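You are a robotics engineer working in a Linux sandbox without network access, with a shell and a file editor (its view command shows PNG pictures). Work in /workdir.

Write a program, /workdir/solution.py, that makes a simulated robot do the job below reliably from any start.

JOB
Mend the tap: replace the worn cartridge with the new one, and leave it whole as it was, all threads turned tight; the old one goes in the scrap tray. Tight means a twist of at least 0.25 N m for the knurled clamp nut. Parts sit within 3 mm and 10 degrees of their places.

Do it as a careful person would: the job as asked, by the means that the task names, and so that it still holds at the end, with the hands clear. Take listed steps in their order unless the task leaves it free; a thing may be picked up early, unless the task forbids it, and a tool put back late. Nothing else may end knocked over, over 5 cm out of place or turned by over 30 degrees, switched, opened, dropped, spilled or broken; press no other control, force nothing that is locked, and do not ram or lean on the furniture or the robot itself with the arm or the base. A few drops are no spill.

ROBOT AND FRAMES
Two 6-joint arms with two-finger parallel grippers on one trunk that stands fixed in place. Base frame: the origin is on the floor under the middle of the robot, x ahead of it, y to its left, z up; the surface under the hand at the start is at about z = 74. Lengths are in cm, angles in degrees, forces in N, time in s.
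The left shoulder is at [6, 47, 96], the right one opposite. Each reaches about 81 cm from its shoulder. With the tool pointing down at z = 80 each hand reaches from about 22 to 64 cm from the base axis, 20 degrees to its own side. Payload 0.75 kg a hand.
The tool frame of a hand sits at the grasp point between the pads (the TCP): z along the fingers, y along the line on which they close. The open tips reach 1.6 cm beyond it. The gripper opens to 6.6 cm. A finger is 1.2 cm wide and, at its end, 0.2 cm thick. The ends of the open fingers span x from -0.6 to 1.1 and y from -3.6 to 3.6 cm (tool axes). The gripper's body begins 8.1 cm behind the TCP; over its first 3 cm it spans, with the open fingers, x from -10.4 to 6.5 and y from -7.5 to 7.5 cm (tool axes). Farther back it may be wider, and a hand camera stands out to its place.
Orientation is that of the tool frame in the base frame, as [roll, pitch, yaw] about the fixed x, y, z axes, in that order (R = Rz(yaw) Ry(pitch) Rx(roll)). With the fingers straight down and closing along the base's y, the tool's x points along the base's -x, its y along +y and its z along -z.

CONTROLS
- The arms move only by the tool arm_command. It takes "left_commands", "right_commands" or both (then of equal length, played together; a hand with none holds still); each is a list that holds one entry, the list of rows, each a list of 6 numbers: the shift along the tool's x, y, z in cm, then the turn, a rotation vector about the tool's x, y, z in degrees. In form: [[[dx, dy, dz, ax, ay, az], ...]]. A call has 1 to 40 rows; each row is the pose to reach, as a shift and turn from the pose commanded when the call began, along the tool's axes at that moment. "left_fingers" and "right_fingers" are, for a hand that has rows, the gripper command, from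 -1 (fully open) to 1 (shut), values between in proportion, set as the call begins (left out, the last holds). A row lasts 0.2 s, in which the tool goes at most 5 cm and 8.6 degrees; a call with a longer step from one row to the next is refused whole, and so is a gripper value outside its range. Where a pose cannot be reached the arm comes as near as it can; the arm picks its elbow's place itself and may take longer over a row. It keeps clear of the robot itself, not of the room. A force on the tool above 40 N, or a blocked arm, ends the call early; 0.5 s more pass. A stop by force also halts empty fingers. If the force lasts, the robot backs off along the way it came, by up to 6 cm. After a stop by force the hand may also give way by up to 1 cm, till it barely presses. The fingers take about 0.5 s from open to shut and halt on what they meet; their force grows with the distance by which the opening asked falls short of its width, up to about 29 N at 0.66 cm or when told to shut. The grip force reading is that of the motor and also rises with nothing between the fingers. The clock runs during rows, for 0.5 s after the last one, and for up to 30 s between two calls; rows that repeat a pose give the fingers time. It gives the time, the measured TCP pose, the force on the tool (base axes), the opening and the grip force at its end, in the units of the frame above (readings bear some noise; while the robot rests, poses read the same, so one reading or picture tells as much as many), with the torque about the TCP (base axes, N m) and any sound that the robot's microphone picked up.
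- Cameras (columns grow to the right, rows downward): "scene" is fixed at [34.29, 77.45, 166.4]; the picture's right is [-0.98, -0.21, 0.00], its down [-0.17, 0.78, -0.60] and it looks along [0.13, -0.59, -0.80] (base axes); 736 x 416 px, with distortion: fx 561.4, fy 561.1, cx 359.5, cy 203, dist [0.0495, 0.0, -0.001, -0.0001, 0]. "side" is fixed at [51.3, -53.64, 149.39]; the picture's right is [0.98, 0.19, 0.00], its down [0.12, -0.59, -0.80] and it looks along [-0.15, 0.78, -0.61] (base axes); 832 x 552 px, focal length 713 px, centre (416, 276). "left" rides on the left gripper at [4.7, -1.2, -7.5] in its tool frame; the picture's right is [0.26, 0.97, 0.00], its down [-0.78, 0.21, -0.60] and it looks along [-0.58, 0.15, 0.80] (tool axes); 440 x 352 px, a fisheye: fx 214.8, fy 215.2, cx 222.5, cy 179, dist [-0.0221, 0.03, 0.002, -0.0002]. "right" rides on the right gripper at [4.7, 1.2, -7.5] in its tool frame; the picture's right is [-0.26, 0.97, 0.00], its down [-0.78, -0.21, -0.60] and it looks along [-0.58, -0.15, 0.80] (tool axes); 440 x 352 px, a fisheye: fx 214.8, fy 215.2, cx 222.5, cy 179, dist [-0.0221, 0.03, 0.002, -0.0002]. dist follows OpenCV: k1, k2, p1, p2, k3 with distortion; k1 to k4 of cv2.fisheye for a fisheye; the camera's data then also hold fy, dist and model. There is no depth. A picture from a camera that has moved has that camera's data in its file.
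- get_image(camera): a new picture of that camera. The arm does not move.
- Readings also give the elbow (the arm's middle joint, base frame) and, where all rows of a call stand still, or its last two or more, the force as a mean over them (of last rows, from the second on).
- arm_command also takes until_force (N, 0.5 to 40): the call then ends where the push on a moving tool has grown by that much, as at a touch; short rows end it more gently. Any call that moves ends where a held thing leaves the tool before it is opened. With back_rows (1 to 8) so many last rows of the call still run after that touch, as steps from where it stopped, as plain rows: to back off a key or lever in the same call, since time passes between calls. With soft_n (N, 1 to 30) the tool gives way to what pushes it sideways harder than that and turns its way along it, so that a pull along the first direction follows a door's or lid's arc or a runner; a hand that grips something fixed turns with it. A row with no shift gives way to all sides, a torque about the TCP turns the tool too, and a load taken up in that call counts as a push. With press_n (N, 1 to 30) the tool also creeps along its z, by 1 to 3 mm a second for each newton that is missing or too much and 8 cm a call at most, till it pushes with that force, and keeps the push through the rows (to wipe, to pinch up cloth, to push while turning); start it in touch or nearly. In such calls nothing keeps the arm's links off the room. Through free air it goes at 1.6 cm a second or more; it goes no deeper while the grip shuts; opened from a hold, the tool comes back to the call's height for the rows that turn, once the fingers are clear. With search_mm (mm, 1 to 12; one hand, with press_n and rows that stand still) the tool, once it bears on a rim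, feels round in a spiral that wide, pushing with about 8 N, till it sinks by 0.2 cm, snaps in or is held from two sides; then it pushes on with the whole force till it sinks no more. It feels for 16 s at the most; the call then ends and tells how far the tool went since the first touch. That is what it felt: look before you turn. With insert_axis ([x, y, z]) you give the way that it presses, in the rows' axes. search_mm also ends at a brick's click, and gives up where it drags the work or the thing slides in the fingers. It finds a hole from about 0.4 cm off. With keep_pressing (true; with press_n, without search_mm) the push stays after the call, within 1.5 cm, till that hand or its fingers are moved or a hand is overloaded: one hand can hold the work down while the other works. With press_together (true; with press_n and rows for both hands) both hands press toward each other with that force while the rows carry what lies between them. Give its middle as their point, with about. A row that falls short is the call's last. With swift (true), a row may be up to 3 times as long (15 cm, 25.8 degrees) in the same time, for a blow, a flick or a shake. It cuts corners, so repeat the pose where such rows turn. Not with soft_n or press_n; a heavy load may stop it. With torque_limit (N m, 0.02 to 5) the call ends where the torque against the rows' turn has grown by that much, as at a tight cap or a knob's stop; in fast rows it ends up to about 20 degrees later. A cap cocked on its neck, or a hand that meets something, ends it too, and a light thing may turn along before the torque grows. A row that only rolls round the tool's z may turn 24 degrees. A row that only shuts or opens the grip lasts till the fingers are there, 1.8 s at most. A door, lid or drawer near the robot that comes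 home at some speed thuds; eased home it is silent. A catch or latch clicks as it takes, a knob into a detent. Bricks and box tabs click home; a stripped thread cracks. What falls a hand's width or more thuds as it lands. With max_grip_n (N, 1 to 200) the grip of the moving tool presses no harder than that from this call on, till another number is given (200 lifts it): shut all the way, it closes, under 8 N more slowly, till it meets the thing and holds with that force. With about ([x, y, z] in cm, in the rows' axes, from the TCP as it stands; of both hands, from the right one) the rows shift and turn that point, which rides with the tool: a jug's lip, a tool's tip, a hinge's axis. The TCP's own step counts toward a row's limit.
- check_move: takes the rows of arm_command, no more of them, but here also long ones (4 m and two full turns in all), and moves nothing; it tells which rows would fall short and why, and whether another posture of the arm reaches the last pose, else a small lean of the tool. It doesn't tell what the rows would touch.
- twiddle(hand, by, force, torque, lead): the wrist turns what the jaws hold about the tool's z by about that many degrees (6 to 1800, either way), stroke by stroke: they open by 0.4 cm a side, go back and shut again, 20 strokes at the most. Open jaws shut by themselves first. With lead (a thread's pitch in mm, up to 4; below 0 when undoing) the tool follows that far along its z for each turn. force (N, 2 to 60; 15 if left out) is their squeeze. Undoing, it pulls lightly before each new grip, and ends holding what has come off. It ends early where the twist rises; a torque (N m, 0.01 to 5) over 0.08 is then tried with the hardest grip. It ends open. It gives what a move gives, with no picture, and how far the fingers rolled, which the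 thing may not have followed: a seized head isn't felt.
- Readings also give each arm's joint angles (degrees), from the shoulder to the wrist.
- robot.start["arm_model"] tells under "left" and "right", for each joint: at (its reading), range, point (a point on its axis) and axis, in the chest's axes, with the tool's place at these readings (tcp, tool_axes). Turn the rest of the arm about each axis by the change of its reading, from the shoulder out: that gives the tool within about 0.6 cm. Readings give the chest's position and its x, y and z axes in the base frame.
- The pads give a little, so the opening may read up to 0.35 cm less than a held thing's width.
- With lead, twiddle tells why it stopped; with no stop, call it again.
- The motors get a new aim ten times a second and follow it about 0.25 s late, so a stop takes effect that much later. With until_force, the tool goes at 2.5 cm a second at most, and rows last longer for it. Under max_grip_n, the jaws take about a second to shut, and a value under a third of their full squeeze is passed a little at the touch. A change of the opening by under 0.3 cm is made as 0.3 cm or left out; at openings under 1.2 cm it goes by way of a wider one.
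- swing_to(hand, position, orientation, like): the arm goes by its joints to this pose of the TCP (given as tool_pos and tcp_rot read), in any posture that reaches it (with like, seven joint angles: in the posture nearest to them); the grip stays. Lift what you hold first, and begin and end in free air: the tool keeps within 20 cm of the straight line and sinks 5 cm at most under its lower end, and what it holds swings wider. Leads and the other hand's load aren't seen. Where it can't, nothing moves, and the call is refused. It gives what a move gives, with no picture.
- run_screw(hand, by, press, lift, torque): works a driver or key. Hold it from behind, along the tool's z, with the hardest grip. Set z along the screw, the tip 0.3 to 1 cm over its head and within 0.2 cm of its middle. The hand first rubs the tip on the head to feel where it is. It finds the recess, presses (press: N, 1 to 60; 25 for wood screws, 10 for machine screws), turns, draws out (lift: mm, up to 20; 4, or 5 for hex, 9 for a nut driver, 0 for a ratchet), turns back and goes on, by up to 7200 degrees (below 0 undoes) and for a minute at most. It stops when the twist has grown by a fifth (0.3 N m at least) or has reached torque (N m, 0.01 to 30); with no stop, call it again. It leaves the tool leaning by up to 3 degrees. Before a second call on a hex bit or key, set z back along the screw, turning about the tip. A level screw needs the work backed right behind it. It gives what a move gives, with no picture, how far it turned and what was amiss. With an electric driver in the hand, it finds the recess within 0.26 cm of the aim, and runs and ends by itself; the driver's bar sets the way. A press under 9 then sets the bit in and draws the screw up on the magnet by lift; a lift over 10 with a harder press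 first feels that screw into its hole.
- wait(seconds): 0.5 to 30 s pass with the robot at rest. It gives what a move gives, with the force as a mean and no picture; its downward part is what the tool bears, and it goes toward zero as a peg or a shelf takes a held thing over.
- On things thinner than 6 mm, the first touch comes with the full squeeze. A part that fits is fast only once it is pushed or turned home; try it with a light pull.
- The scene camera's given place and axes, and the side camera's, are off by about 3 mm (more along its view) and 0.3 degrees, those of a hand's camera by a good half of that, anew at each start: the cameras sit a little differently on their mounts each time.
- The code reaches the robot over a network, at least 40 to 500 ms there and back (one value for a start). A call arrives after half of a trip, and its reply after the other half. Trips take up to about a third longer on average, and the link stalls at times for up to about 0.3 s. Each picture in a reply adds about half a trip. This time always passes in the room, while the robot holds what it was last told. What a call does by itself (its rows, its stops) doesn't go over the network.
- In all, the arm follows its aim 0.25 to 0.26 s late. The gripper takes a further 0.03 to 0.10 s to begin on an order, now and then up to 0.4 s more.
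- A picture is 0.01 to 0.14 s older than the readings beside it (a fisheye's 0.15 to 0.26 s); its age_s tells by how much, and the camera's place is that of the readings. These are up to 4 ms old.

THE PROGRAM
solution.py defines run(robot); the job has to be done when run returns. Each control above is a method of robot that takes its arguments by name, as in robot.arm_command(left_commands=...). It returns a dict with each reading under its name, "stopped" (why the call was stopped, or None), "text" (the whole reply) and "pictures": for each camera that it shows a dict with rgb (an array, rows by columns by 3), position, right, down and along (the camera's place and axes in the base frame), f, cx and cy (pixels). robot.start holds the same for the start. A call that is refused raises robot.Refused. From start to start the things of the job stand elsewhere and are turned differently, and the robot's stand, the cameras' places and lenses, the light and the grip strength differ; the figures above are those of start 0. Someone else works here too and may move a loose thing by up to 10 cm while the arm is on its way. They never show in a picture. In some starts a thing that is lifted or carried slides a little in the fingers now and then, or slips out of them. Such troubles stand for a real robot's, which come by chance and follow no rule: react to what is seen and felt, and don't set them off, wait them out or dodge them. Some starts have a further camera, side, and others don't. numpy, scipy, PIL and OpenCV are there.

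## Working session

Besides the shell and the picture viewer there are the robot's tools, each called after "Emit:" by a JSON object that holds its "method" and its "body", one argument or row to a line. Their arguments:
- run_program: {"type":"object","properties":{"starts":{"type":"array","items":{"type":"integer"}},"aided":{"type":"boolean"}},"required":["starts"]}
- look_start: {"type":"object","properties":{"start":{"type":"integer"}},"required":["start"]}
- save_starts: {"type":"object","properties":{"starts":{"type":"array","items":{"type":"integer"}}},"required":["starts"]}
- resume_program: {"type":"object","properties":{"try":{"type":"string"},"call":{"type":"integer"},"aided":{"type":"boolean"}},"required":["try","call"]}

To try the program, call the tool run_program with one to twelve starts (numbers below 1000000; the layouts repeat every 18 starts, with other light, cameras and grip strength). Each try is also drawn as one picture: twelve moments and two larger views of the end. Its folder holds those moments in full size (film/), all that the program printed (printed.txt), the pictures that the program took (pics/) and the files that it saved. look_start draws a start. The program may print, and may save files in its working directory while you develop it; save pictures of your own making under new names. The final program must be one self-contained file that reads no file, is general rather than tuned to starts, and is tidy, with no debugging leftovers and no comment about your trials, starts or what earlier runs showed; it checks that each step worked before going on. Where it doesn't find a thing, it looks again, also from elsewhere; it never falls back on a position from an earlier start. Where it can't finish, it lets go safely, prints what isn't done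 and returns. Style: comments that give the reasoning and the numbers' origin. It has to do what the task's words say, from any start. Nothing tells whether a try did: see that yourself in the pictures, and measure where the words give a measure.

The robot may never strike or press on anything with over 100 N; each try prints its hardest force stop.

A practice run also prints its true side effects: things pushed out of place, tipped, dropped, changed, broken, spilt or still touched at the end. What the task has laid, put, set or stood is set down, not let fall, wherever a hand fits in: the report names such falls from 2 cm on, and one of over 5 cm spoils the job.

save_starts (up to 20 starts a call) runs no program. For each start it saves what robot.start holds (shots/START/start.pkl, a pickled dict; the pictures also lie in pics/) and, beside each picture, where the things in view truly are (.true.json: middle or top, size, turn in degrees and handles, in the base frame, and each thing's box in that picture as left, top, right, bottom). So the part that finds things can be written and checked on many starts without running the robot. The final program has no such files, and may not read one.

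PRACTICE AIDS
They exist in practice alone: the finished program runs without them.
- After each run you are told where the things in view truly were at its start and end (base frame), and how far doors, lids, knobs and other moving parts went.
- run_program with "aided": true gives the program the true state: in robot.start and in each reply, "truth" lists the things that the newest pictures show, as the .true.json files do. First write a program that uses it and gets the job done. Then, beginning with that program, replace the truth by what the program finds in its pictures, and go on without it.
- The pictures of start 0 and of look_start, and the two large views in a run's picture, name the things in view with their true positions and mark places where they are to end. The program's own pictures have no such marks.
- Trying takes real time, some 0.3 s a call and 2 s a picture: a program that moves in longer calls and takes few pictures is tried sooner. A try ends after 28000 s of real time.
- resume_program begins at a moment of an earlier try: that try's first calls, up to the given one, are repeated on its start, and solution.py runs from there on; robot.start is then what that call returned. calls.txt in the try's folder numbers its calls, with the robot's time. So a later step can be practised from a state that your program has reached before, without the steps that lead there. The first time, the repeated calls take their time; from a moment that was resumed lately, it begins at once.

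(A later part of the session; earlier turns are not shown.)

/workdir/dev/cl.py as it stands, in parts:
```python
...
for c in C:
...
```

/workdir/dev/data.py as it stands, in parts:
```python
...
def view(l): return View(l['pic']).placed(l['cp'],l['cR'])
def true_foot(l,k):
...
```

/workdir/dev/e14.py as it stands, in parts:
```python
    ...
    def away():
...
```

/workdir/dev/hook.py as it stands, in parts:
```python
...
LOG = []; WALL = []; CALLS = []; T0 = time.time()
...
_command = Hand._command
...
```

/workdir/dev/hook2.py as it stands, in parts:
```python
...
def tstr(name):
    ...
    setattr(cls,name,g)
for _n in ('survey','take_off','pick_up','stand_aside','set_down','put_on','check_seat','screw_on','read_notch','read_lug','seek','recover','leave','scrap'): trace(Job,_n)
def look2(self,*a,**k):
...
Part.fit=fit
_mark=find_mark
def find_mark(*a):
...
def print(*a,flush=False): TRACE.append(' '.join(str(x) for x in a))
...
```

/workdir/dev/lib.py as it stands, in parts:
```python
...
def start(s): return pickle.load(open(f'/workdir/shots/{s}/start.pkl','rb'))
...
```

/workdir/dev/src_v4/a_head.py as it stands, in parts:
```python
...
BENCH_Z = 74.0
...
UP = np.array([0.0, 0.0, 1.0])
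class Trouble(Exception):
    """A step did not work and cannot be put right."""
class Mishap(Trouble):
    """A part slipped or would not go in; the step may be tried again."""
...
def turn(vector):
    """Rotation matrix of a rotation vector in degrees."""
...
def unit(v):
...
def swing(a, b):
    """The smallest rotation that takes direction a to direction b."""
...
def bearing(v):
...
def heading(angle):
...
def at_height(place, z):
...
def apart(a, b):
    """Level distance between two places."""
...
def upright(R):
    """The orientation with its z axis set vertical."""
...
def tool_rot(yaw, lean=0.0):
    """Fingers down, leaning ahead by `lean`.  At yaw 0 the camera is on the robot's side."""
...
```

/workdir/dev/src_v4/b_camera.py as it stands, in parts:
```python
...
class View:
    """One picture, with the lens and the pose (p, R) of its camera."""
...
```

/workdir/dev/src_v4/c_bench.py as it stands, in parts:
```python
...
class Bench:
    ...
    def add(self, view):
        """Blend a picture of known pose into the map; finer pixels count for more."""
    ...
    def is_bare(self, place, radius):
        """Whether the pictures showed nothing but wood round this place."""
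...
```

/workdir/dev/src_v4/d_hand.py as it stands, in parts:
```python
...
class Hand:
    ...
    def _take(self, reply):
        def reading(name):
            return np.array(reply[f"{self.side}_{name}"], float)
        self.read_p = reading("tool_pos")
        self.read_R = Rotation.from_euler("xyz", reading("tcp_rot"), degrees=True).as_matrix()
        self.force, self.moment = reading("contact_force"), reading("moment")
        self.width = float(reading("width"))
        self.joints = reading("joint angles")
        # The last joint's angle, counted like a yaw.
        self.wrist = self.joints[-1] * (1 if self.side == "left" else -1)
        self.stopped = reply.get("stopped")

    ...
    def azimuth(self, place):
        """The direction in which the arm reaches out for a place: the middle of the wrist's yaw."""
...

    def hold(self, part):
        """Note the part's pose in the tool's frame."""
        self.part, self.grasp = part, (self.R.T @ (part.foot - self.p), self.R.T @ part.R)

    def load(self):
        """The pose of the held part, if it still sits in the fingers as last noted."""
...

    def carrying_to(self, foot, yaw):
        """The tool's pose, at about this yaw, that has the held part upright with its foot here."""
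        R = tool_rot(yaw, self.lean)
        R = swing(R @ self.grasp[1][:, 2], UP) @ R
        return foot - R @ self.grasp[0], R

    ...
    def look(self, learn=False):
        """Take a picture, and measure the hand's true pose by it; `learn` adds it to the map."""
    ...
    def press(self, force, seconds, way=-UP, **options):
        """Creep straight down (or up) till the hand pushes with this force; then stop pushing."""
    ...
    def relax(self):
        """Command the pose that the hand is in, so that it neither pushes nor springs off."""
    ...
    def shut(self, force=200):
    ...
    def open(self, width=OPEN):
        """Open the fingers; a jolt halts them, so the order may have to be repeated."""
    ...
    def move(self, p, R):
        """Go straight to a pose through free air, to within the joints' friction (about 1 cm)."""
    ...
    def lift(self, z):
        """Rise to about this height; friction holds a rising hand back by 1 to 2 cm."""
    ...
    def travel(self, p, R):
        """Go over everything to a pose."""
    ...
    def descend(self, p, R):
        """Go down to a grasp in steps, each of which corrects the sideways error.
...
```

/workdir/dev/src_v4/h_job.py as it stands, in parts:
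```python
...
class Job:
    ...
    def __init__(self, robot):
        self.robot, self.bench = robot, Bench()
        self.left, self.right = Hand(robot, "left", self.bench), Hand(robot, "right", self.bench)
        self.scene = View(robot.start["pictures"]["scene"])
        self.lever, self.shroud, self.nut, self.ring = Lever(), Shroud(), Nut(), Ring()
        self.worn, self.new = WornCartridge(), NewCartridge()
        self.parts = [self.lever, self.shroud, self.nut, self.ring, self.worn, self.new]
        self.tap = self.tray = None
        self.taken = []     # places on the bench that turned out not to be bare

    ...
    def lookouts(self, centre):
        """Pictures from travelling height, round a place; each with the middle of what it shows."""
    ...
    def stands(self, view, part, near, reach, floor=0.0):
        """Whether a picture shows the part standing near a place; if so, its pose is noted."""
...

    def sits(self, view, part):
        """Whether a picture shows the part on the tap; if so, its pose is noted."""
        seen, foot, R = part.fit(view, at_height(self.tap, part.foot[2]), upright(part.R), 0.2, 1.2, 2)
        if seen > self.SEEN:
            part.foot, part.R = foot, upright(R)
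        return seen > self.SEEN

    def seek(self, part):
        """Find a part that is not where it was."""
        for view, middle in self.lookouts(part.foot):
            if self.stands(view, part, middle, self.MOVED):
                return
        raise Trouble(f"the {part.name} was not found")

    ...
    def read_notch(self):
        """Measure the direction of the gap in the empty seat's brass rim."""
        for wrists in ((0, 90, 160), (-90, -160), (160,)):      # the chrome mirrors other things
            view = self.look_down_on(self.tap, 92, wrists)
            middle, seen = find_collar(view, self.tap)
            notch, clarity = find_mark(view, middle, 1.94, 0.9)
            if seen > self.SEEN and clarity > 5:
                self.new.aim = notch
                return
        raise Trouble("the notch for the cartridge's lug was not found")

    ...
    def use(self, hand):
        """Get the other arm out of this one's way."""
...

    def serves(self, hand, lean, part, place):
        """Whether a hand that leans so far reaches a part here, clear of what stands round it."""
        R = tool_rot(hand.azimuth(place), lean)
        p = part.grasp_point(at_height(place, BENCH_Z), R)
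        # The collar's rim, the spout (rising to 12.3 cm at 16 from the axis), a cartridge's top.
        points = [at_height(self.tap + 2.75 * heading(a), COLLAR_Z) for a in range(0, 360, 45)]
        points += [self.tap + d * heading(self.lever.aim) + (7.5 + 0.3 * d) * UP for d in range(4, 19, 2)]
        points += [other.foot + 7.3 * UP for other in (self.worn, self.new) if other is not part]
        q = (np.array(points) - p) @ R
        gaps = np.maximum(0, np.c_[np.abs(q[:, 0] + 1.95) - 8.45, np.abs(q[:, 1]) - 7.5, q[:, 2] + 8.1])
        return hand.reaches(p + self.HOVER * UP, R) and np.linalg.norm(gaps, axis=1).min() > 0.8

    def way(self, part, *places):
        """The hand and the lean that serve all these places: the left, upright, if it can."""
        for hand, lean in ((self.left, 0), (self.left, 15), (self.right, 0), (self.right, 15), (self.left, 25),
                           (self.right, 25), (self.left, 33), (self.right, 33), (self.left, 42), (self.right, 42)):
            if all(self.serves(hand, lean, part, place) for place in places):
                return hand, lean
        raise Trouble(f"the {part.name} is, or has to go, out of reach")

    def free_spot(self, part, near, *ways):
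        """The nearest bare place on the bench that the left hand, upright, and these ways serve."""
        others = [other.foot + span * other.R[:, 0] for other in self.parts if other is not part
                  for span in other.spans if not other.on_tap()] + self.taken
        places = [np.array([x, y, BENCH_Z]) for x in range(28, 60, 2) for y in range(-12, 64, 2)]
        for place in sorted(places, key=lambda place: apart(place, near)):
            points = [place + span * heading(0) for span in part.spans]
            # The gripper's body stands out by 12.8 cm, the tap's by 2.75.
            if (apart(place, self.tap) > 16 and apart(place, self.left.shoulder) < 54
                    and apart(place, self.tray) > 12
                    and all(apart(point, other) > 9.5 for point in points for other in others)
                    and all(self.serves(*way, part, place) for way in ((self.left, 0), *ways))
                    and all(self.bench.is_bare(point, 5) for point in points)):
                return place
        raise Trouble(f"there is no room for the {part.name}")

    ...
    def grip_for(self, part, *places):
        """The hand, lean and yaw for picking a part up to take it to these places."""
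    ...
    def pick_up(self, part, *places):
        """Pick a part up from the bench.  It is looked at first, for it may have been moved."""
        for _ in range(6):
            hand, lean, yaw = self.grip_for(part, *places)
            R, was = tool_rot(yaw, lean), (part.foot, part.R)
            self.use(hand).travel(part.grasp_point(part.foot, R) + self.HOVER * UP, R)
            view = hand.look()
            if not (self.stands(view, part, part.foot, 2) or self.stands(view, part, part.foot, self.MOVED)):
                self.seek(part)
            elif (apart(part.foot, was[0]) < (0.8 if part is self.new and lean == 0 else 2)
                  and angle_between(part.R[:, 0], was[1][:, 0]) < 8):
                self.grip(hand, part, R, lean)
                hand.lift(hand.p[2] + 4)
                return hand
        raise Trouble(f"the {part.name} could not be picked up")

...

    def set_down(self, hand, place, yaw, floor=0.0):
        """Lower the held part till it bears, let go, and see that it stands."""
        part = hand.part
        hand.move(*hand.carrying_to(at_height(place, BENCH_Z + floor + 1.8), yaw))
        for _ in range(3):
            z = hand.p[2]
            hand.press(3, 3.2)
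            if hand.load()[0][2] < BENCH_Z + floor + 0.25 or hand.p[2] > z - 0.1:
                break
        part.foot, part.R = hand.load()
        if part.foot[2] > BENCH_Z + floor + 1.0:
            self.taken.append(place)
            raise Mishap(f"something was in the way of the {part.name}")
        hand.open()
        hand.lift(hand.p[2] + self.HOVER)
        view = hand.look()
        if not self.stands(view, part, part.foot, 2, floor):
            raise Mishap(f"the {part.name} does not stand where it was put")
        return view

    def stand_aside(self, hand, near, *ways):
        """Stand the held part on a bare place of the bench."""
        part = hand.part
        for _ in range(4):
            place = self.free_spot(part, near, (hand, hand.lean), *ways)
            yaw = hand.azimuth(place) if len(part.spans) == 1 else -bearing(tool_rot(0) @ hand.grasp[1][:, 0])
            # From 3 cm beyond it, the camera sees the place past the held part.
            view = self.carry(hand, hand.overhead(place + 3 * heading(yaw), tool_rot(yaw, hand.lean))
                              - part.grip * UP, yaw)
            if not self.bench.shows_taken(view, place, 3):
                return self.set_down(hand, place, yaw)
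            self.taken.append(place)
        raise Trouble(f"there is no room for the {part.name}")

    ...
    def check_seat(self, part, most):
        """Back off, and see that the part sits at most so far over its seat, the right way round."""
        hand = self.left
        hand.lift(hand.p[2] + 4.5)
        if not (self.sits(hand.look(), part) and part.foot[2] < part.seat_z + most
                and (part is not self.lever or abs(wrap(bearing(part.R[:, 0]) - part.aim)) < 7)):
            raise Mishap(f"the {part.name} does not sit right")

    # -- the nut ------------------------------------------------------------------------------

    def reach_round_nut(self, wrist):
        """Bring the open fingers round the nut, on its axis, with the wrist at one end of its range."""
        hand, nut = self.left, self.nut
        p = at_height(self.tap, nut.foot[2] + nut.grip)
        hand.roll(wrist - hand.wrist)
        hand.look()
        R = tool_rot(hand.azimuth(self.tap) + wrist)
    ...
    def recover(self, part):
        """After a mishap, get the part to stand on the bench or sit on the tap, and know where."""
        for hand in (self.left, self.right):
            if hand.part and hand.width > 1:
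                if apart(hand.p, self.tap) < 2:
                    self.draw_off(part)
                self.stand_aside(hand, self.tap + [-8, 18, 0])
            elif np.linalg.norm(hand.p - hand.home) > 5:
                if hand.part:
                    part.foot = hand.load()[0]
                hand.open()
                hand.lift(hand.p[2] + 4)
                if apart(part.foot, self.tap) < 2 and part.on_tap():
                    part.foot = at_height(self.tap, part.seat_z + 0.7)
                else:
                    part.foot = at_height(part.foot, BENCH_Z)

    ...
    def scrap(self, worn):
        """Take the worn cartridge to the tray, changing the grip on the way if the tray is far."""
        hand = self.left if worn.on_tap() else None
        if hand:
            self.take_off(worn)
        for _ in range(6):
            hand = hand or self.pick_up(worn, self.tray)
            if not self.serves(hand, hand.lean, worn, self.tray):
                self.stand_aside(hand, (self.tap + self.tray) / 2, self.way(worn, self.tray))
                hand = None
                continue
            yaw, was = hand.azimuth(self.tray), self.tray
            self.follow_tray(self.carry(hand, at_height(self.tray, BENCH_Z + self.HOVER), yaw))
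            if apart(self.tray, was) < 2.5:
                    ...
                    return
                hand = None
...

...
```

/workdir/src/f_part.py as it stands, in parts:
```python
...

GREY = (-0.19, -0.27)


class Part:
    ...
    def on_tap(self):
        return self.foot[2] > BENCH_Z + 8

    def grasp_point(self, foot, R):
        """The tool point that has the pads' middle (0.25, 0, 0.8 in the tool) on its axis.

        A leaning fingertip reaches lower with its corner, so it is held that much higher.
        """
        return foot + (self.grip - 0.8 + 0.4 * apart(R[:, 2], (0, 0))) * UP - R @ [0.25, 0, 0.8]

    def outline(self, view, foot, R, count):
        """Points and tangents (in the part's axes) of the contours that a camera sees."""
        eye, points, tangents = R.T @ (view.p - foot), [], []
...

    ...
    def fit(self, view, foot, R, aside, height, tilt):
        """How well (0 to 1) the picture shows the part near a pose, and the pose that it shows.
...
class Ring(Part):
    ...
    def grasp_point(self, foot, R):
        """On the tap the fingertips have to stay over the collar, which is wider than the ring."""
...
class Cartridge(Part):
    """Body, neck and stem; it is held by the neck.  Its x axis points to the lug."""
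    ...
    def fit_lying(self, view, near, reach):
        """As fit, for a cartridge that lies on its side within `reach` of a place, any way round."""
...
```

View /workdir/v/a.png

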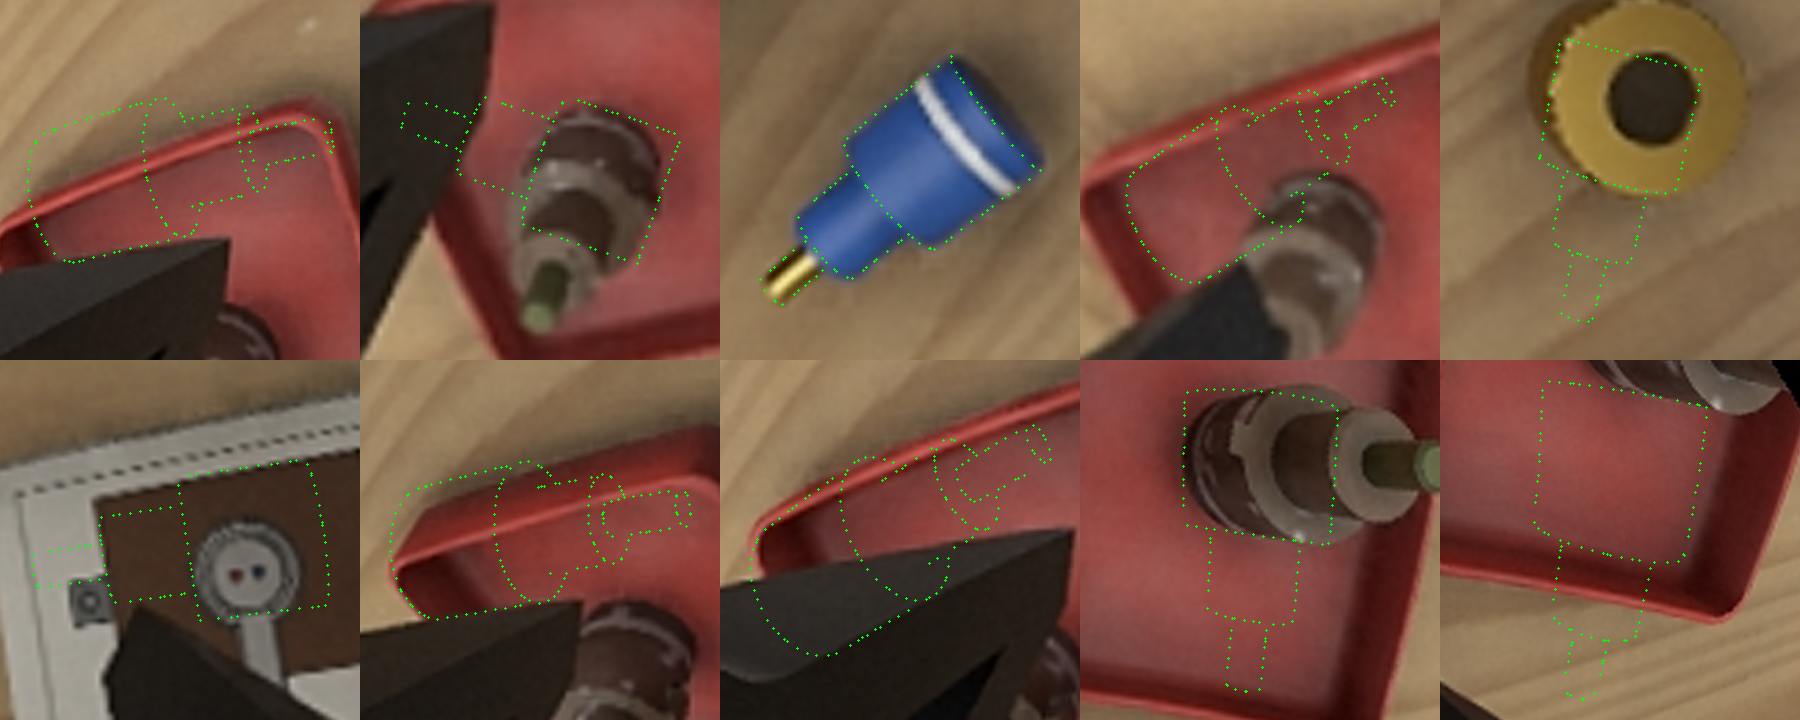

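```bash
cd /workdir && python3 - <<'EOF'
def edit(p,*pairs):
    s=open(p).read()
    for a,b in pairs:
        assert s.count(a)==1,(p,s.count(a),a)
        s=s.replace(a,b)
    open(p,'w').write(s)
edit('src/d_hand.py',
('''        # The last joint's angle, counted like a yaw.
        self.wrist = self.joints[-1] * (1 if self.side == "left" else -1)''',
'''        # The roll of forearm and wrist together: about the tool's yaw, counted from the arm's line.
        self.wrist = (self.joints[4] + self.joints[6]) * (1 if self.side == "left" else -1)'''),
('''    def carrying_to(self, foot, yaw):
        """The tool's pose, at about this yaw, that has the held part upright with its foot here."""
        R = tool_rot(yaw, self.lean)
        R = swing(R @ self.grasp[1][:, 2], UP) @ R''',
'''    def carrying_to(self, foot, yaw, axis=UP):
        """The tool's pose, at about this yaw, that gives the held part this foot and axis."""
        R = tool_rot(yaw, self.lean)
        R = swing(R @ self.grasp[1][:, 2], axis) @ R'''),
('''    def hold(self, part):
        """Note the part's pose in the tool's frame."""
''','''    def hold(self, part):
        """Note the part's pose in the tool's frame."""
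'''))
edit('src/f_part.py',
('''GREY = (-0.19, -0.27)
''','''GREY = (-0.19, -0.27)
PADS = np.array([0.25, 0, 0.8])     # the middle of the fingers' pads, in the tool's frame
'''),
('''        return self.foot[2] > BENCH_Z + 8

''','''        return self.foot[2] > BENCH_Z + 8

    def has_fallen(self):
        return self.R[2, 2] < 0.5

'''),
("has the pads' middle (0.25, 0, 0.8 in the tool) on its axis.","has the pads' middle on its axis."),
("* UP - R @ [0.25, 0, 0.8]","* UP - R @ PADS"),
('''    def outline(self, view, foot, R, count):
        """Seen edge-on''','''    def grasp_across(self, fingers, side):
        """The tool's pose on its neck as it lies, with the camera toward its foot (side 1) or stem (-1)."""
        closing = unit(np.cross(side * self.R[:, 2], fingers))
        R = np.c_[np.cross(closing, fingers), closing, fingers]
        return at_height(self.foot + 4.55 * self.R[:, 2], self.LYING_Z + 0.2) - R @ PADS, R

    def outline(self, view, foot, R, count):
        """Seen edge-on'''))
edit('src/h_job.py',
('''        self.scene = View(robot.start["pictures"]["scene"])
''','''        self.scene = View(robot.start["pictures"]["scene"])
        # The hands and their leans, in the order of choice; leaning ahead lengthens the reach.
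        self.ways = [(self.left, 0), (self.left, 15), (self.right, 0), (self.right, 15)]
        self.ways += [(hand, lean) for lean in (25, 33, 42) for hand in (self.left, self.right)]
'''),
('''    def sits(self''','''    def lies(self, view, part, near, reach):
        """Whether a picture shows a cartridge on its side near a place; if so, its pose is noted."""
        seen, foot, R = part.fit_lying(view, near, reach)
        # Seen aslant, one that stands is much like one that lies pointing away.
        if seen <= self.SEEN or seen < part.fit(view, at_height(foot, BENCH_Z), np.eye(3), 4, 0.15, 1.5)[0]:
            return False
        part.foot, part.R = foot, R
        return True

    def sits(self'''),
('''        for view, middle in self.lookouts(part.foot):
''','''        for view, middle in self.lookouts(part.foot):
            if isinstance(part, Cartridge) and self.lies(view, part, middle, self.MOVED):
                raise Mishap(f"the {part.name} has fallen over")
'''),
('''    def serves(self, hand, lean, part, place):
        """Whether a hand that leans so far reaches a part here, clear of what stands round it."""
        R = tool_rot(hand.azimuth(place), lean)
        p = part.grasp_point(at_height(place, BENCH_Z), R)
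''','''    def is_clear(self, hand, part, p, R):
        """Whether a hand reaches a grasp, with the gripper's body clear of what stands round it."""
'''),
('''    def way(self, part, *places):''','''    def serves(self, hand, lean, part, place):
        """Whether a hand that leans so far can take a part that stands here."""
        R = tool_rot(hand.azimuth(place), lean)
        return self.is_clear(hand, part, part.grasp_point(at_height(place, BENCH_Z), R), R)

    def way(self, part, *places):'''),
('''        for hand, lean in ((self.left, 0), (self.left, 15), (self.right, 0), (self.right, 15), (self.left, 25),
                           (self.right, 25), (self.left, 33), (self.right, 33), (self.left, 42), (self.right, 42)):
''','''        for hand, lean in self.ways:
'''),
('''    def free_spot(self, part, near, *ways):
        """The nearest bare place on the bench that the left hand, upright, and these ways serve."""
        others = [other.foot + span * other.R[:, 0] for other in self.parts if other is not part
                  for span in other.spans if not other.on_tap()] + self.taken
        places = [np.array([x, y, BENCH_Z]) for x in range(28, 60, 2) for y in range(-12, 64, 2)]
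        for place in sorted(places, key=lambda place: apart(place, near)):
            points = [place + span * heading(0) for span in part.spans]
            # The gripper's body stands out by 12.8 cm, the tap's by 2.75.
            if (apart(place, self.tap) > 16 and apart(place, self.left.shoulder) < 54
                    and apart(place, self.tray) > 12
                    and all(apart(point, other) > 9.5 for point in points for other in others)
                    and all(self.serves(*way, part, place) for way in ((self.left, 0), *ways))
                    and all(self.bench.is_bare(point, 5) for point in points)):
                return place
''','''    def has_room(self, part, place, radius):
        """Whether the bench is bare round a place, and stays well clear of the other things."""
        others = [other.foot + span * other.R[:, 0] for other in self.parts if other is not part
                  for span in other.spans if not other.on_tap()] + self.taken
        return (apart(place, self.tray) > radius + 7 and all(apart(place, other) > radius + 4.5 for other in others)
                and self.bench.is_bare(place, radius))

    def free_spots(self, part, near, *ways):
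        """The bare places, the nearest first, that the left hand, upright, and these ways serve."""
        places = [np.array([x, y, BENCH_Z]) for x in range(28, 60, 2) for y in range(-12, 64, 2)]
        for place in sorted(places, key=lambda place: apart(place, near)):
            # The gripper's body stands out by 12.8 cm, the tap's by 2.75.
            if (apart(place, self.tap) > 16 and apart(place, self.left.shoulder) < 54
                    and all(self.serves(*way, part, place) for way in ((self.left, 0), *ways))
                    and all(self.has_room(part, place + span * heading(0), 5) for span in part.spans)):
                yield place
'''),
("place = self.free_spot(part, near, (hand, hand.lean), *ways)","place = next(self.free_spots(part, near, (hand, hand.lean), *ways))"),
('''        for _ in range(6):
            hand, lean, yaw = self.grip_for(part, *places)''','''        if part.has_fallen():
            self.stand_up(part)
        for _ in range(6):
            hand, lean, yaw = self.grip_for(part, *places)'''),
('''    def set_down(self, hand, place, yaw, floor=0.0):
        """Lower the held part till it bears, let go, and see that it stands."""
        part = hand.part
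        hand.move(*hand.carrying_to(at_height(place, BENCH_Z + floor + 1.8), yaw))
        for _ in range(3):
            z = hand.p[2]
            hand.press(3, 3.2)
            if hand.load()[0][2] < BENCH_Z + floor + 0.25 or hand.p[2] > z - 0.1:
                break
        part.foot, part.R = hand.load()
        if part.foot[2] > BENCH_Z + floor + 1.0:
''','''    def lower(self, hand, z):
        """Lower the held part till it bears, which should be with its foot at this height."""
        for _ in range(3):
            before = hand.p[2]
            hand.press(3, 3.2)
            if hand.load()[0][2] < z + 0.25 or hand.p[2] > before - 0.1:
                break
        hand.part.foot, hand.part.R = hand.load()

    def set_down(self, hand, place, yaw, floor=0.0):
        """Lower the held part onto a place, let go, and see that it stands."""
        part = hand.part
        hand.move(*hand.carrying_to(at_height(place, BENCH_Z + floor + 1.8), yaw))
        self.lower(hand, BENCH_Z + floor)
        if part.foot[2] > BENCH_Z + floor + 1.0:
'''),
('''    # -- the nut ----''','''    # -- a cartridge that has fallen over ------------------------------------------------------

    def take_lying(self, hand, part, fingers, side):
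        """Grip a lying cartridge across its neck, and lift it."""
        for reach in (self.MOVED, 2):
            p, R = part.grasp_across(fingers, side)
            self.use(hand).travel(p + self.HOVER * UP, R)
            if not self.lies(hand.look(), part, part.foot + 3 * part.R[:, 2], reach):
                self.seek(part)
                raise Mishap(f"the {part.name} has moved")
        hand.open(4.4)      # wide open, the lower of two leaning fingers would meet the bench
        if not hand.descend(*part.grasp_across(fingers, side)):
            hand.relax()
            raise Mishap(f"something was in the way to the {part.name}")
        hand.shut()
        if not 1.7 < hand.width < 4:        # neck or body
            raise Mishap(f"the {part.name} was not gripped")
        hand.hold(part)
        hand.lift(hand.p[2] + 4)

    def stand_up(self, part):
        """Stand a fallen cartridge on its foot again.

        So near the bench the hand cannot turn from upright to level, but it can from 35 degrees
        one way to 55 the other.  For that the cartridge is first laid where the gripper's body has
        room behind it, pointing 45 degrees off the arm's line, clear of the wrist's dead point.
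        """
        for hand, lean in self.ways:
            fingers = tool_rot(hand.azimuth(part.foot), lean)[:, 2]
            side = 1 if heading(hand.azimuth(part.foot)) @ part.R[:, 2] > 0 else -1
            if self.is_clear(hand, part, *part.grasp_across(fingers, side)):
                break
        else:
            raise Trouble(f"the {part.name} lies out of reach")
        self.take_lying(hand, part, fingers, side)
        hand.lean = 0

        def laying(place, yaw):
            foot = at_height(place + 4.55 * heading(yaw), part.LYING_Z + 2)
            return hand.carrying_to(foot, yaw + 180 * (side > 0), -heading(yaw))
        place, yaw = next((place, yaw) for place in self.free_spots(part, part.foot)
                          for yaw in hand.azimuth(place) + np.array([-45, 45])
                          if self.is_clear(hand, part, *laying(place, yaw))
                          and self.has_room(part, place - 8 * heading(yaw), 8))
        hand.travel(*laying(place, yaw))
        self.lower(hand, part.LYING_Z)
        hand.open(4.4)
        hand.lift(hand.p[2] + 4)
        hand.open()
        self.take_lying(hand, part, tool_rot(yaw, 35)[:, 2], 1)
        hand.lean = 55
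        hand.travel(*hand.carrying_to(place + 2.5 * UP, yaw))
        self.lower(hand, BENCH_Z)
        part.foot, part.R = at_height(part.foot, BENCH_Z), upright(part.R)
        hand.open()
        hand.lift(hand.p[2] + self.HOVER)

    # -- the nut ----'''),
('''        for hand in (self.left, self.right):
            if hand.part and hand.width > 1:''','''        self.new.lug_read_at = None
        for hand in (self.left, self.right):
            if hand.part and hand.width > 1:'''),
('''        for _ in range(6):
            try:
                return step(part)
            except Mishap as mishap:
                print(f"{mishap}; trying again")
                self.recover(part)
''','''        for attempt in range(8):
            try:
                if attempt:
                    self.recover(part)
                return step(part)
            except Mishap as mishap:
                print(f"{mishap}; trying again")
'''),
('''        hand = self.left if worn.on_tap() else None
        if hand:
''','''        if worn.has_fallen() and apart(worn.foot + 2 * worn.R[:, 2], self.tray) < 4.5:
            return      # it has slipped into the tray, where it may as well lie
        hand = self.left if worn.on_tap() else None
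        if hand:
'''),
('''            if hand.part:
                with contextlib''','''            if hand.part and not hand.part.has_fallen():
                with contextlib'''),
("if seen > self.SEEN and clarity > 5:","if seen > self.SEEN and clarity > 4:"),
)
EOF
cd dev && cat > t32.py <<'EOF'
from data import *
# is there room to stand a cartridge up, at the end of the dismantling?
class Rob: pass
for run in sorted(glob.glob('/workdir/runs/028*')):
    L=pickle.load(open(run+'/log.pkl','rb'))
    def pic(n):
        j=json.load(open(run+'/pics/'+n+'.json')); j['rgb']=cv2.imread(run+'/pics/'+n+'.png')[...,::-1]; return j
    r=Rob(); r.start=start(0); J=Job(r)
    for f in sorted(glob.glob(run+'/pics/00?_scene.png')): J.bench.add(View(pic(f.split('/')[-1][:-4])))
    for l in L[:5]: J.bench.add(view(l))
    k=[i for i,l in enumerate(L) if l['tag'].startswith('read_notch')][0]; T={}
    for l in L[:k+1]:
        for t in l['truth']: T[t['name']]=t
    for p,key in zip(J.parts,('lever','shroud','nut','ring','worn','new')): p.foot=true_foot({'truth':T.values()},key)[0]
    J.tap=at_height(true_foot(L[2],'lever')[0],74); J.lever.aim=0; J.tray=at_height(T['scrap tray']['centre'],74)
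    out=[]
    for hand in (J.left,J.right):
        ok=[]
        try:
            for place in J.free_spots(J.new,J.new.foot):
                for s in (-45,45):
                    yaw=hand.azimuth(place)+s
                    if J.is_clear(hand,J.new,place+2.5*UP,tool_rot(yaw)) and J.has_room(J.new,place-8*heading(yaw),8): ok.append((int(place[0]),int(place[1]),s))
        except Trouble: pass
        out.append((len(ok),ok[:3]))
    print(run[-7:],J.tap[:2],J.tray[:2],out)
EOF
python3 t32.py
```

```text
start20 [49.05 25.  ] [47.9 -2.5] [(54, [(30, 4, -45), (30, 6, -45), (28, 4, -45)]), (3, [(30, 0, 45), (28, 0, 45), (28, 2, 45)])]
start30 [49.05 25.  ] [53.5  7.1] [(70, [(30, 0, -45), (32, 4, -45), (30, 2, -45)]), (0, [])]
start32 [49.05 20.  ] [56.3  1.4] [(94, [(36, 8, -45), (36, 8, 45), (36, 10, 45)]), (2, [(32, 6, -45), (32, 4, -45)])]
start36 [49.05 25.  ] [37.2 12.4] [(8, [(58, 58, -45), (36, 62, -45), (38, 62, -45)]), (0, [])]
start37 [54.05 20.  ] [46.9 -8.2] [(134, [(40, 6, 45), (38, 10, -45), (38, 10, 45)]), (5, [(34, 4, -45), (34, 2, -45), (30, 6, 45)])]
start39 [49.05 20.  ] [41.4 -5.4] [(83, [(38, 8, -45), (38, 8, 45), (36, 6, -45)]), (2, [(32, 6, -45), (32, 4, -45)])]
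start40 [49.05 15.  ] [52.  -6.2] [(110, [(34, 2, -45), (34, 2, 45), (36, 4, -45)]), (9, [(34, 2, -45), (34, 4, -45), (32, 2, -45)])]
start41 [49.05 15.  ] [ 52.5 -20.4] [(177, [(36, 4, 45), (34, 2, -45), (34, 2, 45)]), (21, [(34, 2, -45), (34, 2, 45), (34, 4, -45)])]
start42 [49.05 25.  ] [45.3 -6.5] [(103, [(42, 8, -45), (42, 8, 45), (42, 10, 45)]), (8, [(34, 4, -45), (34, 2, -45), (32, 4, -45)])]
start43 [49.05 15.  ] [ 51.  -17.6] [(109, [(36, 4, -45), (36, 4, 45), (34, 2, -45)]), (21, [(34, 2, -45), (34, 2, 45), (34, 4, -45)])]
start44 [49.05 15.  ] [63.5 -9.2] [(107, [(34, 2, -45), (34, 2, 45), (32, 2, -45)]), (2, [(34, 2, -45), (34, 4, -45)])]
start45 [49.05 15.  ] [49.6 -5.9] [(129, [(32, 0, -45), (32, 0, 45), (34, 2, -45)]), (19, [(32, 0, -45), (32, 0, 45), (34, 2, -45)])]
```

```bash
cd /workdir && sed -i 's/self.has_room(part, place - 8 \* heading(yaw), 8))/self.has_room(part, place - 8 * heading(yaw), 7))/' src/h_job.py && cd dev && python3 - <<'EOF'
s=open('hook2.py').read()
s=s.replace("'leave','scrap'):","'leave','scrap','stand_up','take_lying'):")
s=s.replace("_mark=find_mark","""_fl=Cartridge.fit_lying
def fit_lying(self,view,near,reach):
    q,f,Q=_fl(self,view,near,reach)
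    print('    lying',len(LOG)-1,self.name[:8],'q %.2f'%q,f+3.65*Q[:,2],'head %.0f'%bearing(Q[:,2]),tstr(self.name)); return q,f,Q
Cartridge.fit_lying=fit_lying
_mark=find_mark""")
open('hook2.py','w').write(s)
EOF
cat > hook4.py <<'EOF'


# practice only: lay the new cartridge down on purpose, then let the recovery deal with it
def steps(self):
    yield 'survey', self.survey
    done=[]
    def step(part):
        if not done:
            done.append(1)
            hand=self.pick_up(part); rng=np.random.default_rng(int(self.robot.start['left_tool_pos'][0]*1000))
            foot=hand.load()[0]; yaw=hand.azimuth(foot)
            a=rng.uniform(-50,50); axis=turn(55*heading(yaw+a-90))@UP
            hand.move(*hand.carrying_to(at_height(foot,BENCH_Z+6),yaw+a,axis if hand.lean<20 else turn(-50*heading(yaw+90))@UP))
            hand._command([np.zeros(6)]*4,**{hand.side+'_fingers':-1}); hand.width=0.1
            raise Mishap('test drop')
        hand=self.pick_up(part); self.stand_aside(hand,part.foot)
    yield 'test', functools.partial(self.persist,step,self.new)
Job.steps=steps
EOF
./mk.sh hook.py hook2.py hook4.py
```

```text
1799 ../solution.py
```

Emit:
{"method": "run_program", "body": {
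  "starts": [0,2,3,5],
  "aided": true
}}

```text
start 0: the program ran to its end; ended at 84 s after 38 calls; force stops 0; side effects: none; picture: runs/029_start0/film.png
truly, at the start (base frame, cm): new cartridge middle [35.6, -4.1, 77.6], turned 40.0 degrees; chrome shroud middle [49.0, 25.0, 87.0], turned -90.0 degrees; tap lever middle [52.6, 25.0, 90.2], turned -90.0 degrees; mixer scrap top [37.2, 12.4, 74.4], turned -74.0 degrees; scrap tray middle [37.2, 12.4, 75.2], turned -74.0 degrees
truly, at the end (base frame, cm): new cartridge middle [31.5, -0.2, 75.9], turned 28.0 degrees; chrome shroud middle [49.0, 25.0, 87.0], turned -90.0 degrees; tap lever middle [52.6, 25.0, 90.2], turned -90.0 degrees; mixer scrap top [37.2, 12.4, 74.4], turned -74.0 degrees; scrap tray middle [37.2, 12.4, 75.2], turned -74.0 degrees
test drop; trying again
Stopped: the left arm did not get through.  Not done: test.

start 2: the program ran to its end; ended at 228 s after 116 calls; force stops 0; side effects: none; picture: runs/029_start2/film.png
truly, at the start (base frame, cm): new cartridge middle [37.0, 0.7, 77.6], turned 47.0 degrees; chrome shroud middle [49.0, 25.0, 87.0], turned -90.0 degrees; tap lever middle [52.6, 25.0, 90.2], turned -90.0 degrees; mixer scrap top [47.9, -2.5, 74.4], turned 76.0 degrees; scrap tray middle [47.9, -2.5, 75.2], turned 76.0 degrees
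truly, at the end (base frame, cm): new cartridge middle [27.6, 3.5, 77.6], turned 172.0 degrees; chrome shroud middle [49.0, 25.0, 87.0], turned -90.0 degrees; tap lever middle [52.6, 25.0, 90.2], turned -90.0 degrees; mixer scrap top [47.9, -2.5, 74.4], turned 76.0 degrees
test drop; trying again
the new cartridge has fallen over; trying again
The tap is mended, and the worn cartridge is in the scrap tray.

start 3: the program ran to its end; ended at 87 s after 40 calls; force stops 0; side effects: none; picture: runs/029_start3/film.png
truly, at the start (base frame, cm): new cartridge middle [60.7, 5.8, 77.6], turned 14.0 degrees; chrome shroud middle [49.0, 20.0, 87.0], turned -90.0 degrees; tap lever middle [52.6, 20.0, 90.2], turned -90.0 degrees; mixer scrap top [41.4, -5.4, 74.4], turned -24.0 degrees; scrap tray middle [41.4, -5.4, 75.2], turned -24.0 degrees
truly, at the end (base frame, cm): new cartridge middle [60.8, 4.8, 77.6], turned 24.0 degrees; chrome shroud middle [49.0, 20.0, 87.0], turned -90.0 degrees; tap lever middle [52.6, 20.0, 90.2], turned -90.0 degrees; mixer scrap top [41.4, -5.4, 74.4], turned -24.0 degrees
test drop; trying again
Stopped: the left arm did not get through.  Not done: test.

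start 5: the program ran to its end; ended at 89 s after 41 calls; force stops 0; side effects: none; picture: runs/029_start5/film.png
truly, at the start (base frame, cm): new cartridge middle [58.1, -3.1, 77.6], turned 28.0 degrees; chrome shroud middle [49.0, 15.0, 87.0], turned -90.0 degrees; tap lever middle [52.6, 15.0, 90.2], turned -90.0 degrees; mixer scrap top [52.5, -20.4, 74.4], turned -103.0 degrees; scrap tray middle [52.5, -20.4, 75.2], turned -103.0 degrees
truly, at the end (base frame, cm): new cartridge middle [57.9, -1.9, 77.6], turned 11.0 degrees; chrome shroud middle [49.0, 15.0, 87.0], turned -90.0 degrees; tap lever middle [52.6, 15.0, 90.2], turned -90.0 degrees; mixer scrap top [52.5, -20.4, 74.4], turned -103.0 degrees
test drop; trying again
Stopped: the right arm did not get through.  Not done: test.
```

```bash
cd /workdir && for s in 0 2 3 5; do echo == $s; tail -n +2 runs/029_start$s/trace.txt | cut -c1-190; done; python3 dev/cl.py 029_start0 30 40;  python3 dev/cl.py 029_start3 30 40
```

```text
== 0
    tray [36.78 11.64 74.  ] T [37.2, 12.4] y-74 t0 z74.0
> pick_up new cartridge n 17 t 42 wall 53
    fit 5 new cart q 0.74 [35.04 -4.67 74.03] d [ 0.04 -0.67  0.03] tilt 0.7 yaw 0.0 T [35.6, -4.1] y40 t0 z74.0
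    fit 6 new cart q 0.64 [35.06 -4.72 74.03] d [ 0.02 -0.05  0.  ] tilt 0.3 yaw 0.0 T [35.6, -4.1] y40 t0 z74.0
    grip left 15 calls 8 w 2.05 j6 -1 held [ 1.2  -0.01  5.19] F [-3.7  5.3  1.3]
test drop; trying again
> recover new cartridge n 32 t 74 wall 91
> pick_up new cartridge n 34 t 77 wall 94
Stopped: the left arm did not get through.  Not done: test.
> leave n 37 t 82 wall 99
wall 101 {'get_image': (8, 9), 'arm_command': (30, 84)}
== 2
    tray [48.02 -1.7  74.  ] T [47.9, -2.5] y76 t0 z74.0
> pick_up new cartridge n 17 t 38 wall 49
    fit 5 new cart q 0.82 [37.08  1.23 73.99] d [ 0.08  0.48 -0.01] tilt 0.5 yaw 0.0 T [37.0, 0.7] y47 t0 z74.0
    fit 6 new cart q 0.76 [37.12  1.21 74.02] d [ 0.04 -0.02  0.03] tilt 0.8 yaw 0.0 T [37.0, 0.7] y47 t0 z74.0
    grip left 0 calls 9 w 2.05 j6 3 held [0.06 0.   5.12] F [ 1.5 -1.7  4.9]
test drop; trying again
> recover new cartridge n 34 t 68 wall 85
> pick_up new cartridge n 36 t 71 wall 87
    fit 7 new cart q 0.00 [36.81  3.16 74.  ] d [-0.22  1.6   0.  ] tilt 0.3 yaw -0.0 T [30.8, 1.3] y76 t90 z73.5
    fit 7 new cart q 0.00 [47.07  2.14 74.01] d [10.04  0.58  0.01] tilt 0.2 yaw 0.0 T [30.8, 1.3] y76 t90 z73.5
> seek new cartridge n 40 t 79 wall 97
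    lying 8 new cart q 0.77 [30.91  1.74 75.83] head 165 T [30.8, 1.3] y76 t90 z73.5
    fit 8 new cart q 0.48 [32.35  2.33 73.99] d [-2.09  1.52 -0.01] tilt 0.5 yaw 0.0 T [30.8, 1.3] y76 t90 z73.5
the new cartridge has fallen over; trying again
> recover new cartridge n 42 t 83 wall 103
> pick_up new cartridge n 44 t 89 wall 109
> stand_up new cartridge n 44 t 89 wall 109
> take_lying new cartridge n 44 t 89 wall 109
    lying 9 new cart q 0.75 [30.97  1.72 75.69] head 166 T [30.8, 1.3] y76 t90 z73.5
    fit 9 new cart q 0.37 [30.49  0.8  74.  ] d [-4.02 -0.01 -0.  ] tilt 0.4 yaw 0.0 T [30.8, 1.3] y76 t90 z73.5
    lying 10 new cart q 0.76 [30.95  1.72 75.71] head 166 T [30.8, 1.3] y76 t90 z73.5
    fit 10 new cart q 0.37 [30.74  2.08 74.01] d [-3.75  1.26  0.01] tilt 0.1 yaw 0.0 T [30.8, 1.3] y76 t90 z73.5
    press 3   5s d [ 0.03 -0.05 -2.75] F [-1.7  3.1  9.4] | anchored d [0.01 0.   0.01] F [-0.8 -1.5 -0.7] foot [29.04 -0.6  75.73] w 2.06
> take_lying new cartridge n 66 t 132 wall 169
    lying 11 new cart q 0.81 [29.53  2.78 75.75] head 75 T [29.4, 2.3] y-15 t90 z73.7
    fit 11 new cart q 0.44 [30.51  3.15 74.03] d [1.92 3.9  0.03] tilt 0.1 yaw 0.0 T [29.4, 2.3] y-15 t90 z73.7
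    lying 12 new cart q 0.84 [29.53  2.77 75.76] head 75 T [29.4, 2.3] y-15 t90 z73.7
    fit 12 new cart q 0.43 [30.66  3.24 74.03] d [2.07 4.   0.03] tilt 0.4 yaw 0.0 T [29.4, 2.3] y-15 t90 z73.7
    press 3   5s d [-0.11  0.18 -3.68] F [-2.4  2.8  2.6] | anchored d [ 0.   -0.01  0.01] F [ 2.2 -1.7 -2.2] foot [29.84  4.05 73.54] w 2.05
      look 13 left score 0.70 [ 0.36  0.39 -0.82] [ 5.44 -2.46 -3.16]
    fit 13 new cart q 0.63 [28.83  3.64 73.97] d [-1.01 -0.41 -0.03] tilt 0.4 yaw 178.8 T [28.8, 3.1] y174 t0 z74.0
    fit 14 new cart q 0.73 [29.04  3.34 73.97] d [ 0.21 -0.3  -0.03] tilt 0.3 yaw 178.8 T [28.8, 3.1] y174 t0 z74.0
    fit 15 new cart q 0.65 [29.04  3.36 73.99] d [0.01 0.02 0.02] tilt 0.2 yaw 178.8 T [28.8, 3.1] y174 t0 z74.0
    grip left 0 calls 8 w 2.05 j6 3 held [ 0.22 -0.    5.5 ] F [-2.7  3.7  3. ]
> stand_aside new cartridge n 105 t 202 wall 254
    fit 16 new cart q 0.68 [29.34  1.8  90.88] d [0.02 0.04 0.06] tilt 1.1 yaw -179.7 T [29.1, 1.5] y175 t1 z90.8
    fit 16 new cart q 0.73 [29.39  1.69 91.01] d [ 0.07 -0.07  0.19] tilt 2.4 yaw -179.7 T [29.1, 1.5] y175 t1 z90.8
> set_down new cartridge n 108 t 206 wall 262
    press 3   5s d [ 0.01 -0.03 -2.64] F [-0.6  0.6 11.1] | anchored d [-0.01  0.01  0.01] F [-0.3  0.2 -0.7] foot [28.06  3.74 74.01] w 2.05
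    fit 17 new cart q 0.72 [27.86  3.83 73.98] d [-0.19  0.09 -0.02] tilt 0.5 yaw 178.5 T [27.6, 3.5] y172 t0 z74.0
The tap is mended, and the worn cartridge is in the scrap tray.
> leave n 114 t 218 wall 278
wall 285 {'get_image': (19, 18), 'arm_command': (94, 234), 'swing_to': (3, 4)}
== 3
    tray [41.68 -4.07 74.  ] T [41.4, -5.4] y-24 t0 z74.0
> pick_up new cartridge n 17 t 40 wall 51
    fit 5 new cart q 0.78 [60.8   6.87 74.  ] d [0.3  0.37 0.  ] tilt 0.3 yaw 0.0 T [60.7, 5.8] y14 t0 z74.0
    fit 6 new cart q 0.62 [60.75  6.87 74.07] d [-0.05 -0.    0.06] tilt 0.4 yaw 0.0 T [60.7, 5.8] y14 t0 z74.0
    grip left 33 calls 8 w 2.05 j6 3 held [ 2.66 -0.02  4.71] F [-7.3  4.1  0.6]
test drop; trying again
> recover new cartridge n 33 t 67 wall 83
> pick_up new cartridge n 35 t 70 wall 85
Stopped: the left arm did not get through.  Not done: test.
> leave n 38 t 76 wall 91
wall 101 {'arm_command': (32, 85), 'get_image': (8, 9)}
== 5
    tray [ 52.4  -20.05  74.  ] T [52.5, -20.4] y-103 t0 z74.0
> pick_up new cartridge n 17 t 38 wall 49
    fit 5 new cart q 0.70 [57.93 -2.8  74.01] d [0.18 0.45 0.01] tilt 0.2 yaw -0.0 T [58.1, -3.1] y28 t0 z74.0
    fit 6 new cart q 0.59 [57.92 -2.95 74.07] d [-0.01 -0.15  0.06] tilt 0.3 yaw -0.0 T [58.1, -3.1] y28 t0 z74.0
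    grip right 33 calls 10 w 2.06 j6 -1 held [ 2.85 -0.    4.89] F [2.1 1.7 2. ]
test drop; trying again
> recover new cartridge n 36 t 75 wall 90
> pick_up new cartridge n 38 t 77 wall 93
Stopped: the right arm did not get through.  Not done: test.
> leave n 40 t 82 wall 97
wall 104 {'arm_command': (33, 89), 'get_image': (8, 7)}
30 l r 5 p [35.18 -3.33 82.55] lead [ 0.32 -0.67  2.81] [-2.8 -1.4  0.2] F [ 1.  -1.  -3.9] M [-0.13 -0.02  0.04] w  2.05  
31 l r 12 p [33.05  0.21 83.94] lead [-0.22 -0.05  0.45] [-0.7 -0.3 -0.1] F [ 0.  -1.3  1.2] M [0.09 0.07 0.05] w  2.05  
32 l r 4 p [33.02  0.22 83.98] lead [-0.19 -0.06  0.41] [-0.4 -0.4 -0.2] F [ 0.9 -0.8  1.3] M [0.09 0.07 0.04] w  6.58 {'left_fingers': -1} 
33 l r 2 p [33.01  0.24 83.95] lead [-0.18 -0.08  0.44] [-0.4 -0.4 -0.2] F [0.7 0.  2.2] M [0.01 0.01 0.  ] w  6.58 {'left_fingers': -1.0} 
34 l r 5 p [32.95  0.25 87.77] lead [-0.12 -0.09  1.62] [-1.2 -1.  -0.2] F [ 2.  -4.1 -4.1] M [-0.11 -0.11 -0.05] w  6.58  
35 l r 7 p [32.76  0.44 96.4 ] lead [ 0.17 -0.15  2.04] [-1.9 -1.   0.2] F [ 0.  -0.6 -3.8] M [-0.11 -0.11 -0.04] w  6.58  
36 l r 12 p [33.35 -0.22 96.47] lead [0. 0. 0.] [0. 0. 0.] F [-1.2  0.4 -2.1] M [-0.05 -0.09  0.03] w  6.58  
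37 l r 10 p [33.42 -0.27 96.56] lead [0. 0. 0.] [0. 0. 0.] F [-1.4  1.3 -0.8] M [-0.05 -0.06  0.  ] w  6.58  
38 l r 34 p [33.48  0.56 96.47] lead [0. 0. 0.] [0. 0. 0.] F [ 2.9 -5.1 -2.3] M [-0.03 -0.08 -0.02] w  6.58  
30 l r 5 p [60.4   7.2  82.21] lead [ 0.51 -0.46  3.7 ] [-1.9 -2.8 -0.3] F [ 1.2 -1.5 -3.9] M [-0.13 -0.11  0.01] w  2.05  
31 l r 3 p [60.46  7.15 84.69] lead [ 0.45 -0.41  3.78] [-2.  -2.9 -0.2] F [ 1.1 -0.1 -4. ] M [-0.1  -0.08  0.01] w  2.05  
32 l r 13 p [59.22  8.1  84.22] lead [-2.    1.25  1.25] [-23.3 -22.4  15.8] F [ 6.2 -6.  -4.7] M [0.05 0.08 0.07] w  2.05  
33 l r 4 p [59.21  7.99 84.44] lead [-1.99  1.36  1.03] [-23.4 -21.9  16.3] F [ 3.7 -4.  -3.2] M [0.08 0.07 0.05] w  6.6 {'left_fingers': -1} 
34 l r 2 p [59.21  7.98 84.48] lead [-1.99  1.37  0.99] [-23.3 -21.8  16.3] F [ 3.9 -3.9 -3.7] M [0.14 0.04 0.02] w  6.6 {'left_fingers': -1.0} 
35 l r 5 p [60.64  6.02 88.91] lead [0. 0. 0.] [0. 0. 0.] F [-1.2  1.7 -1.1] M [-0.1  -0.13 -0.04] w  6.6  
36 l r 8 p [60.63  6.02 98.89] lead [-0.05  0.05  0.59] [-0.3 -0.3  0. ] F [ 4.2 -3.5 -2.4] M [-0.03 -0.08  0.  ] w  6.6  
37 l r 6 p [ 60.21   6.56 100.07] lead [ 0.26  0.24 -1.62] [ 0.9  1.3 -0.2] F [-7.9  5.5 -2. ] M [-0.03 -0.18  0.04] w  6.6  
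38 l r 8 p [60.78  6.16 90.27] lead [-0.05  0.45 -2.04] [ 1.   1.2 -0.1] F [ 0.6 -0.6  1.3] M [0.13 0.12 0.01] w  6.6  
39 l r 9 p [60.76  6.28 98.72] lead [-0.04 -0.08  0.76] [-0.6 -0.5  0.1] F [ 1.6 -2.1 -2.2] M [-0.11 -0.09  0.  ] w  6.6  
40 l r 36 p [ 28.09  49.08 104.73] lead [ 0.03  0.05 -0.14] [1.7 1.5 0.2] F [4.8 0.6 0.7] M [-0.05 -0.16 -0.01] w  6.6  
```

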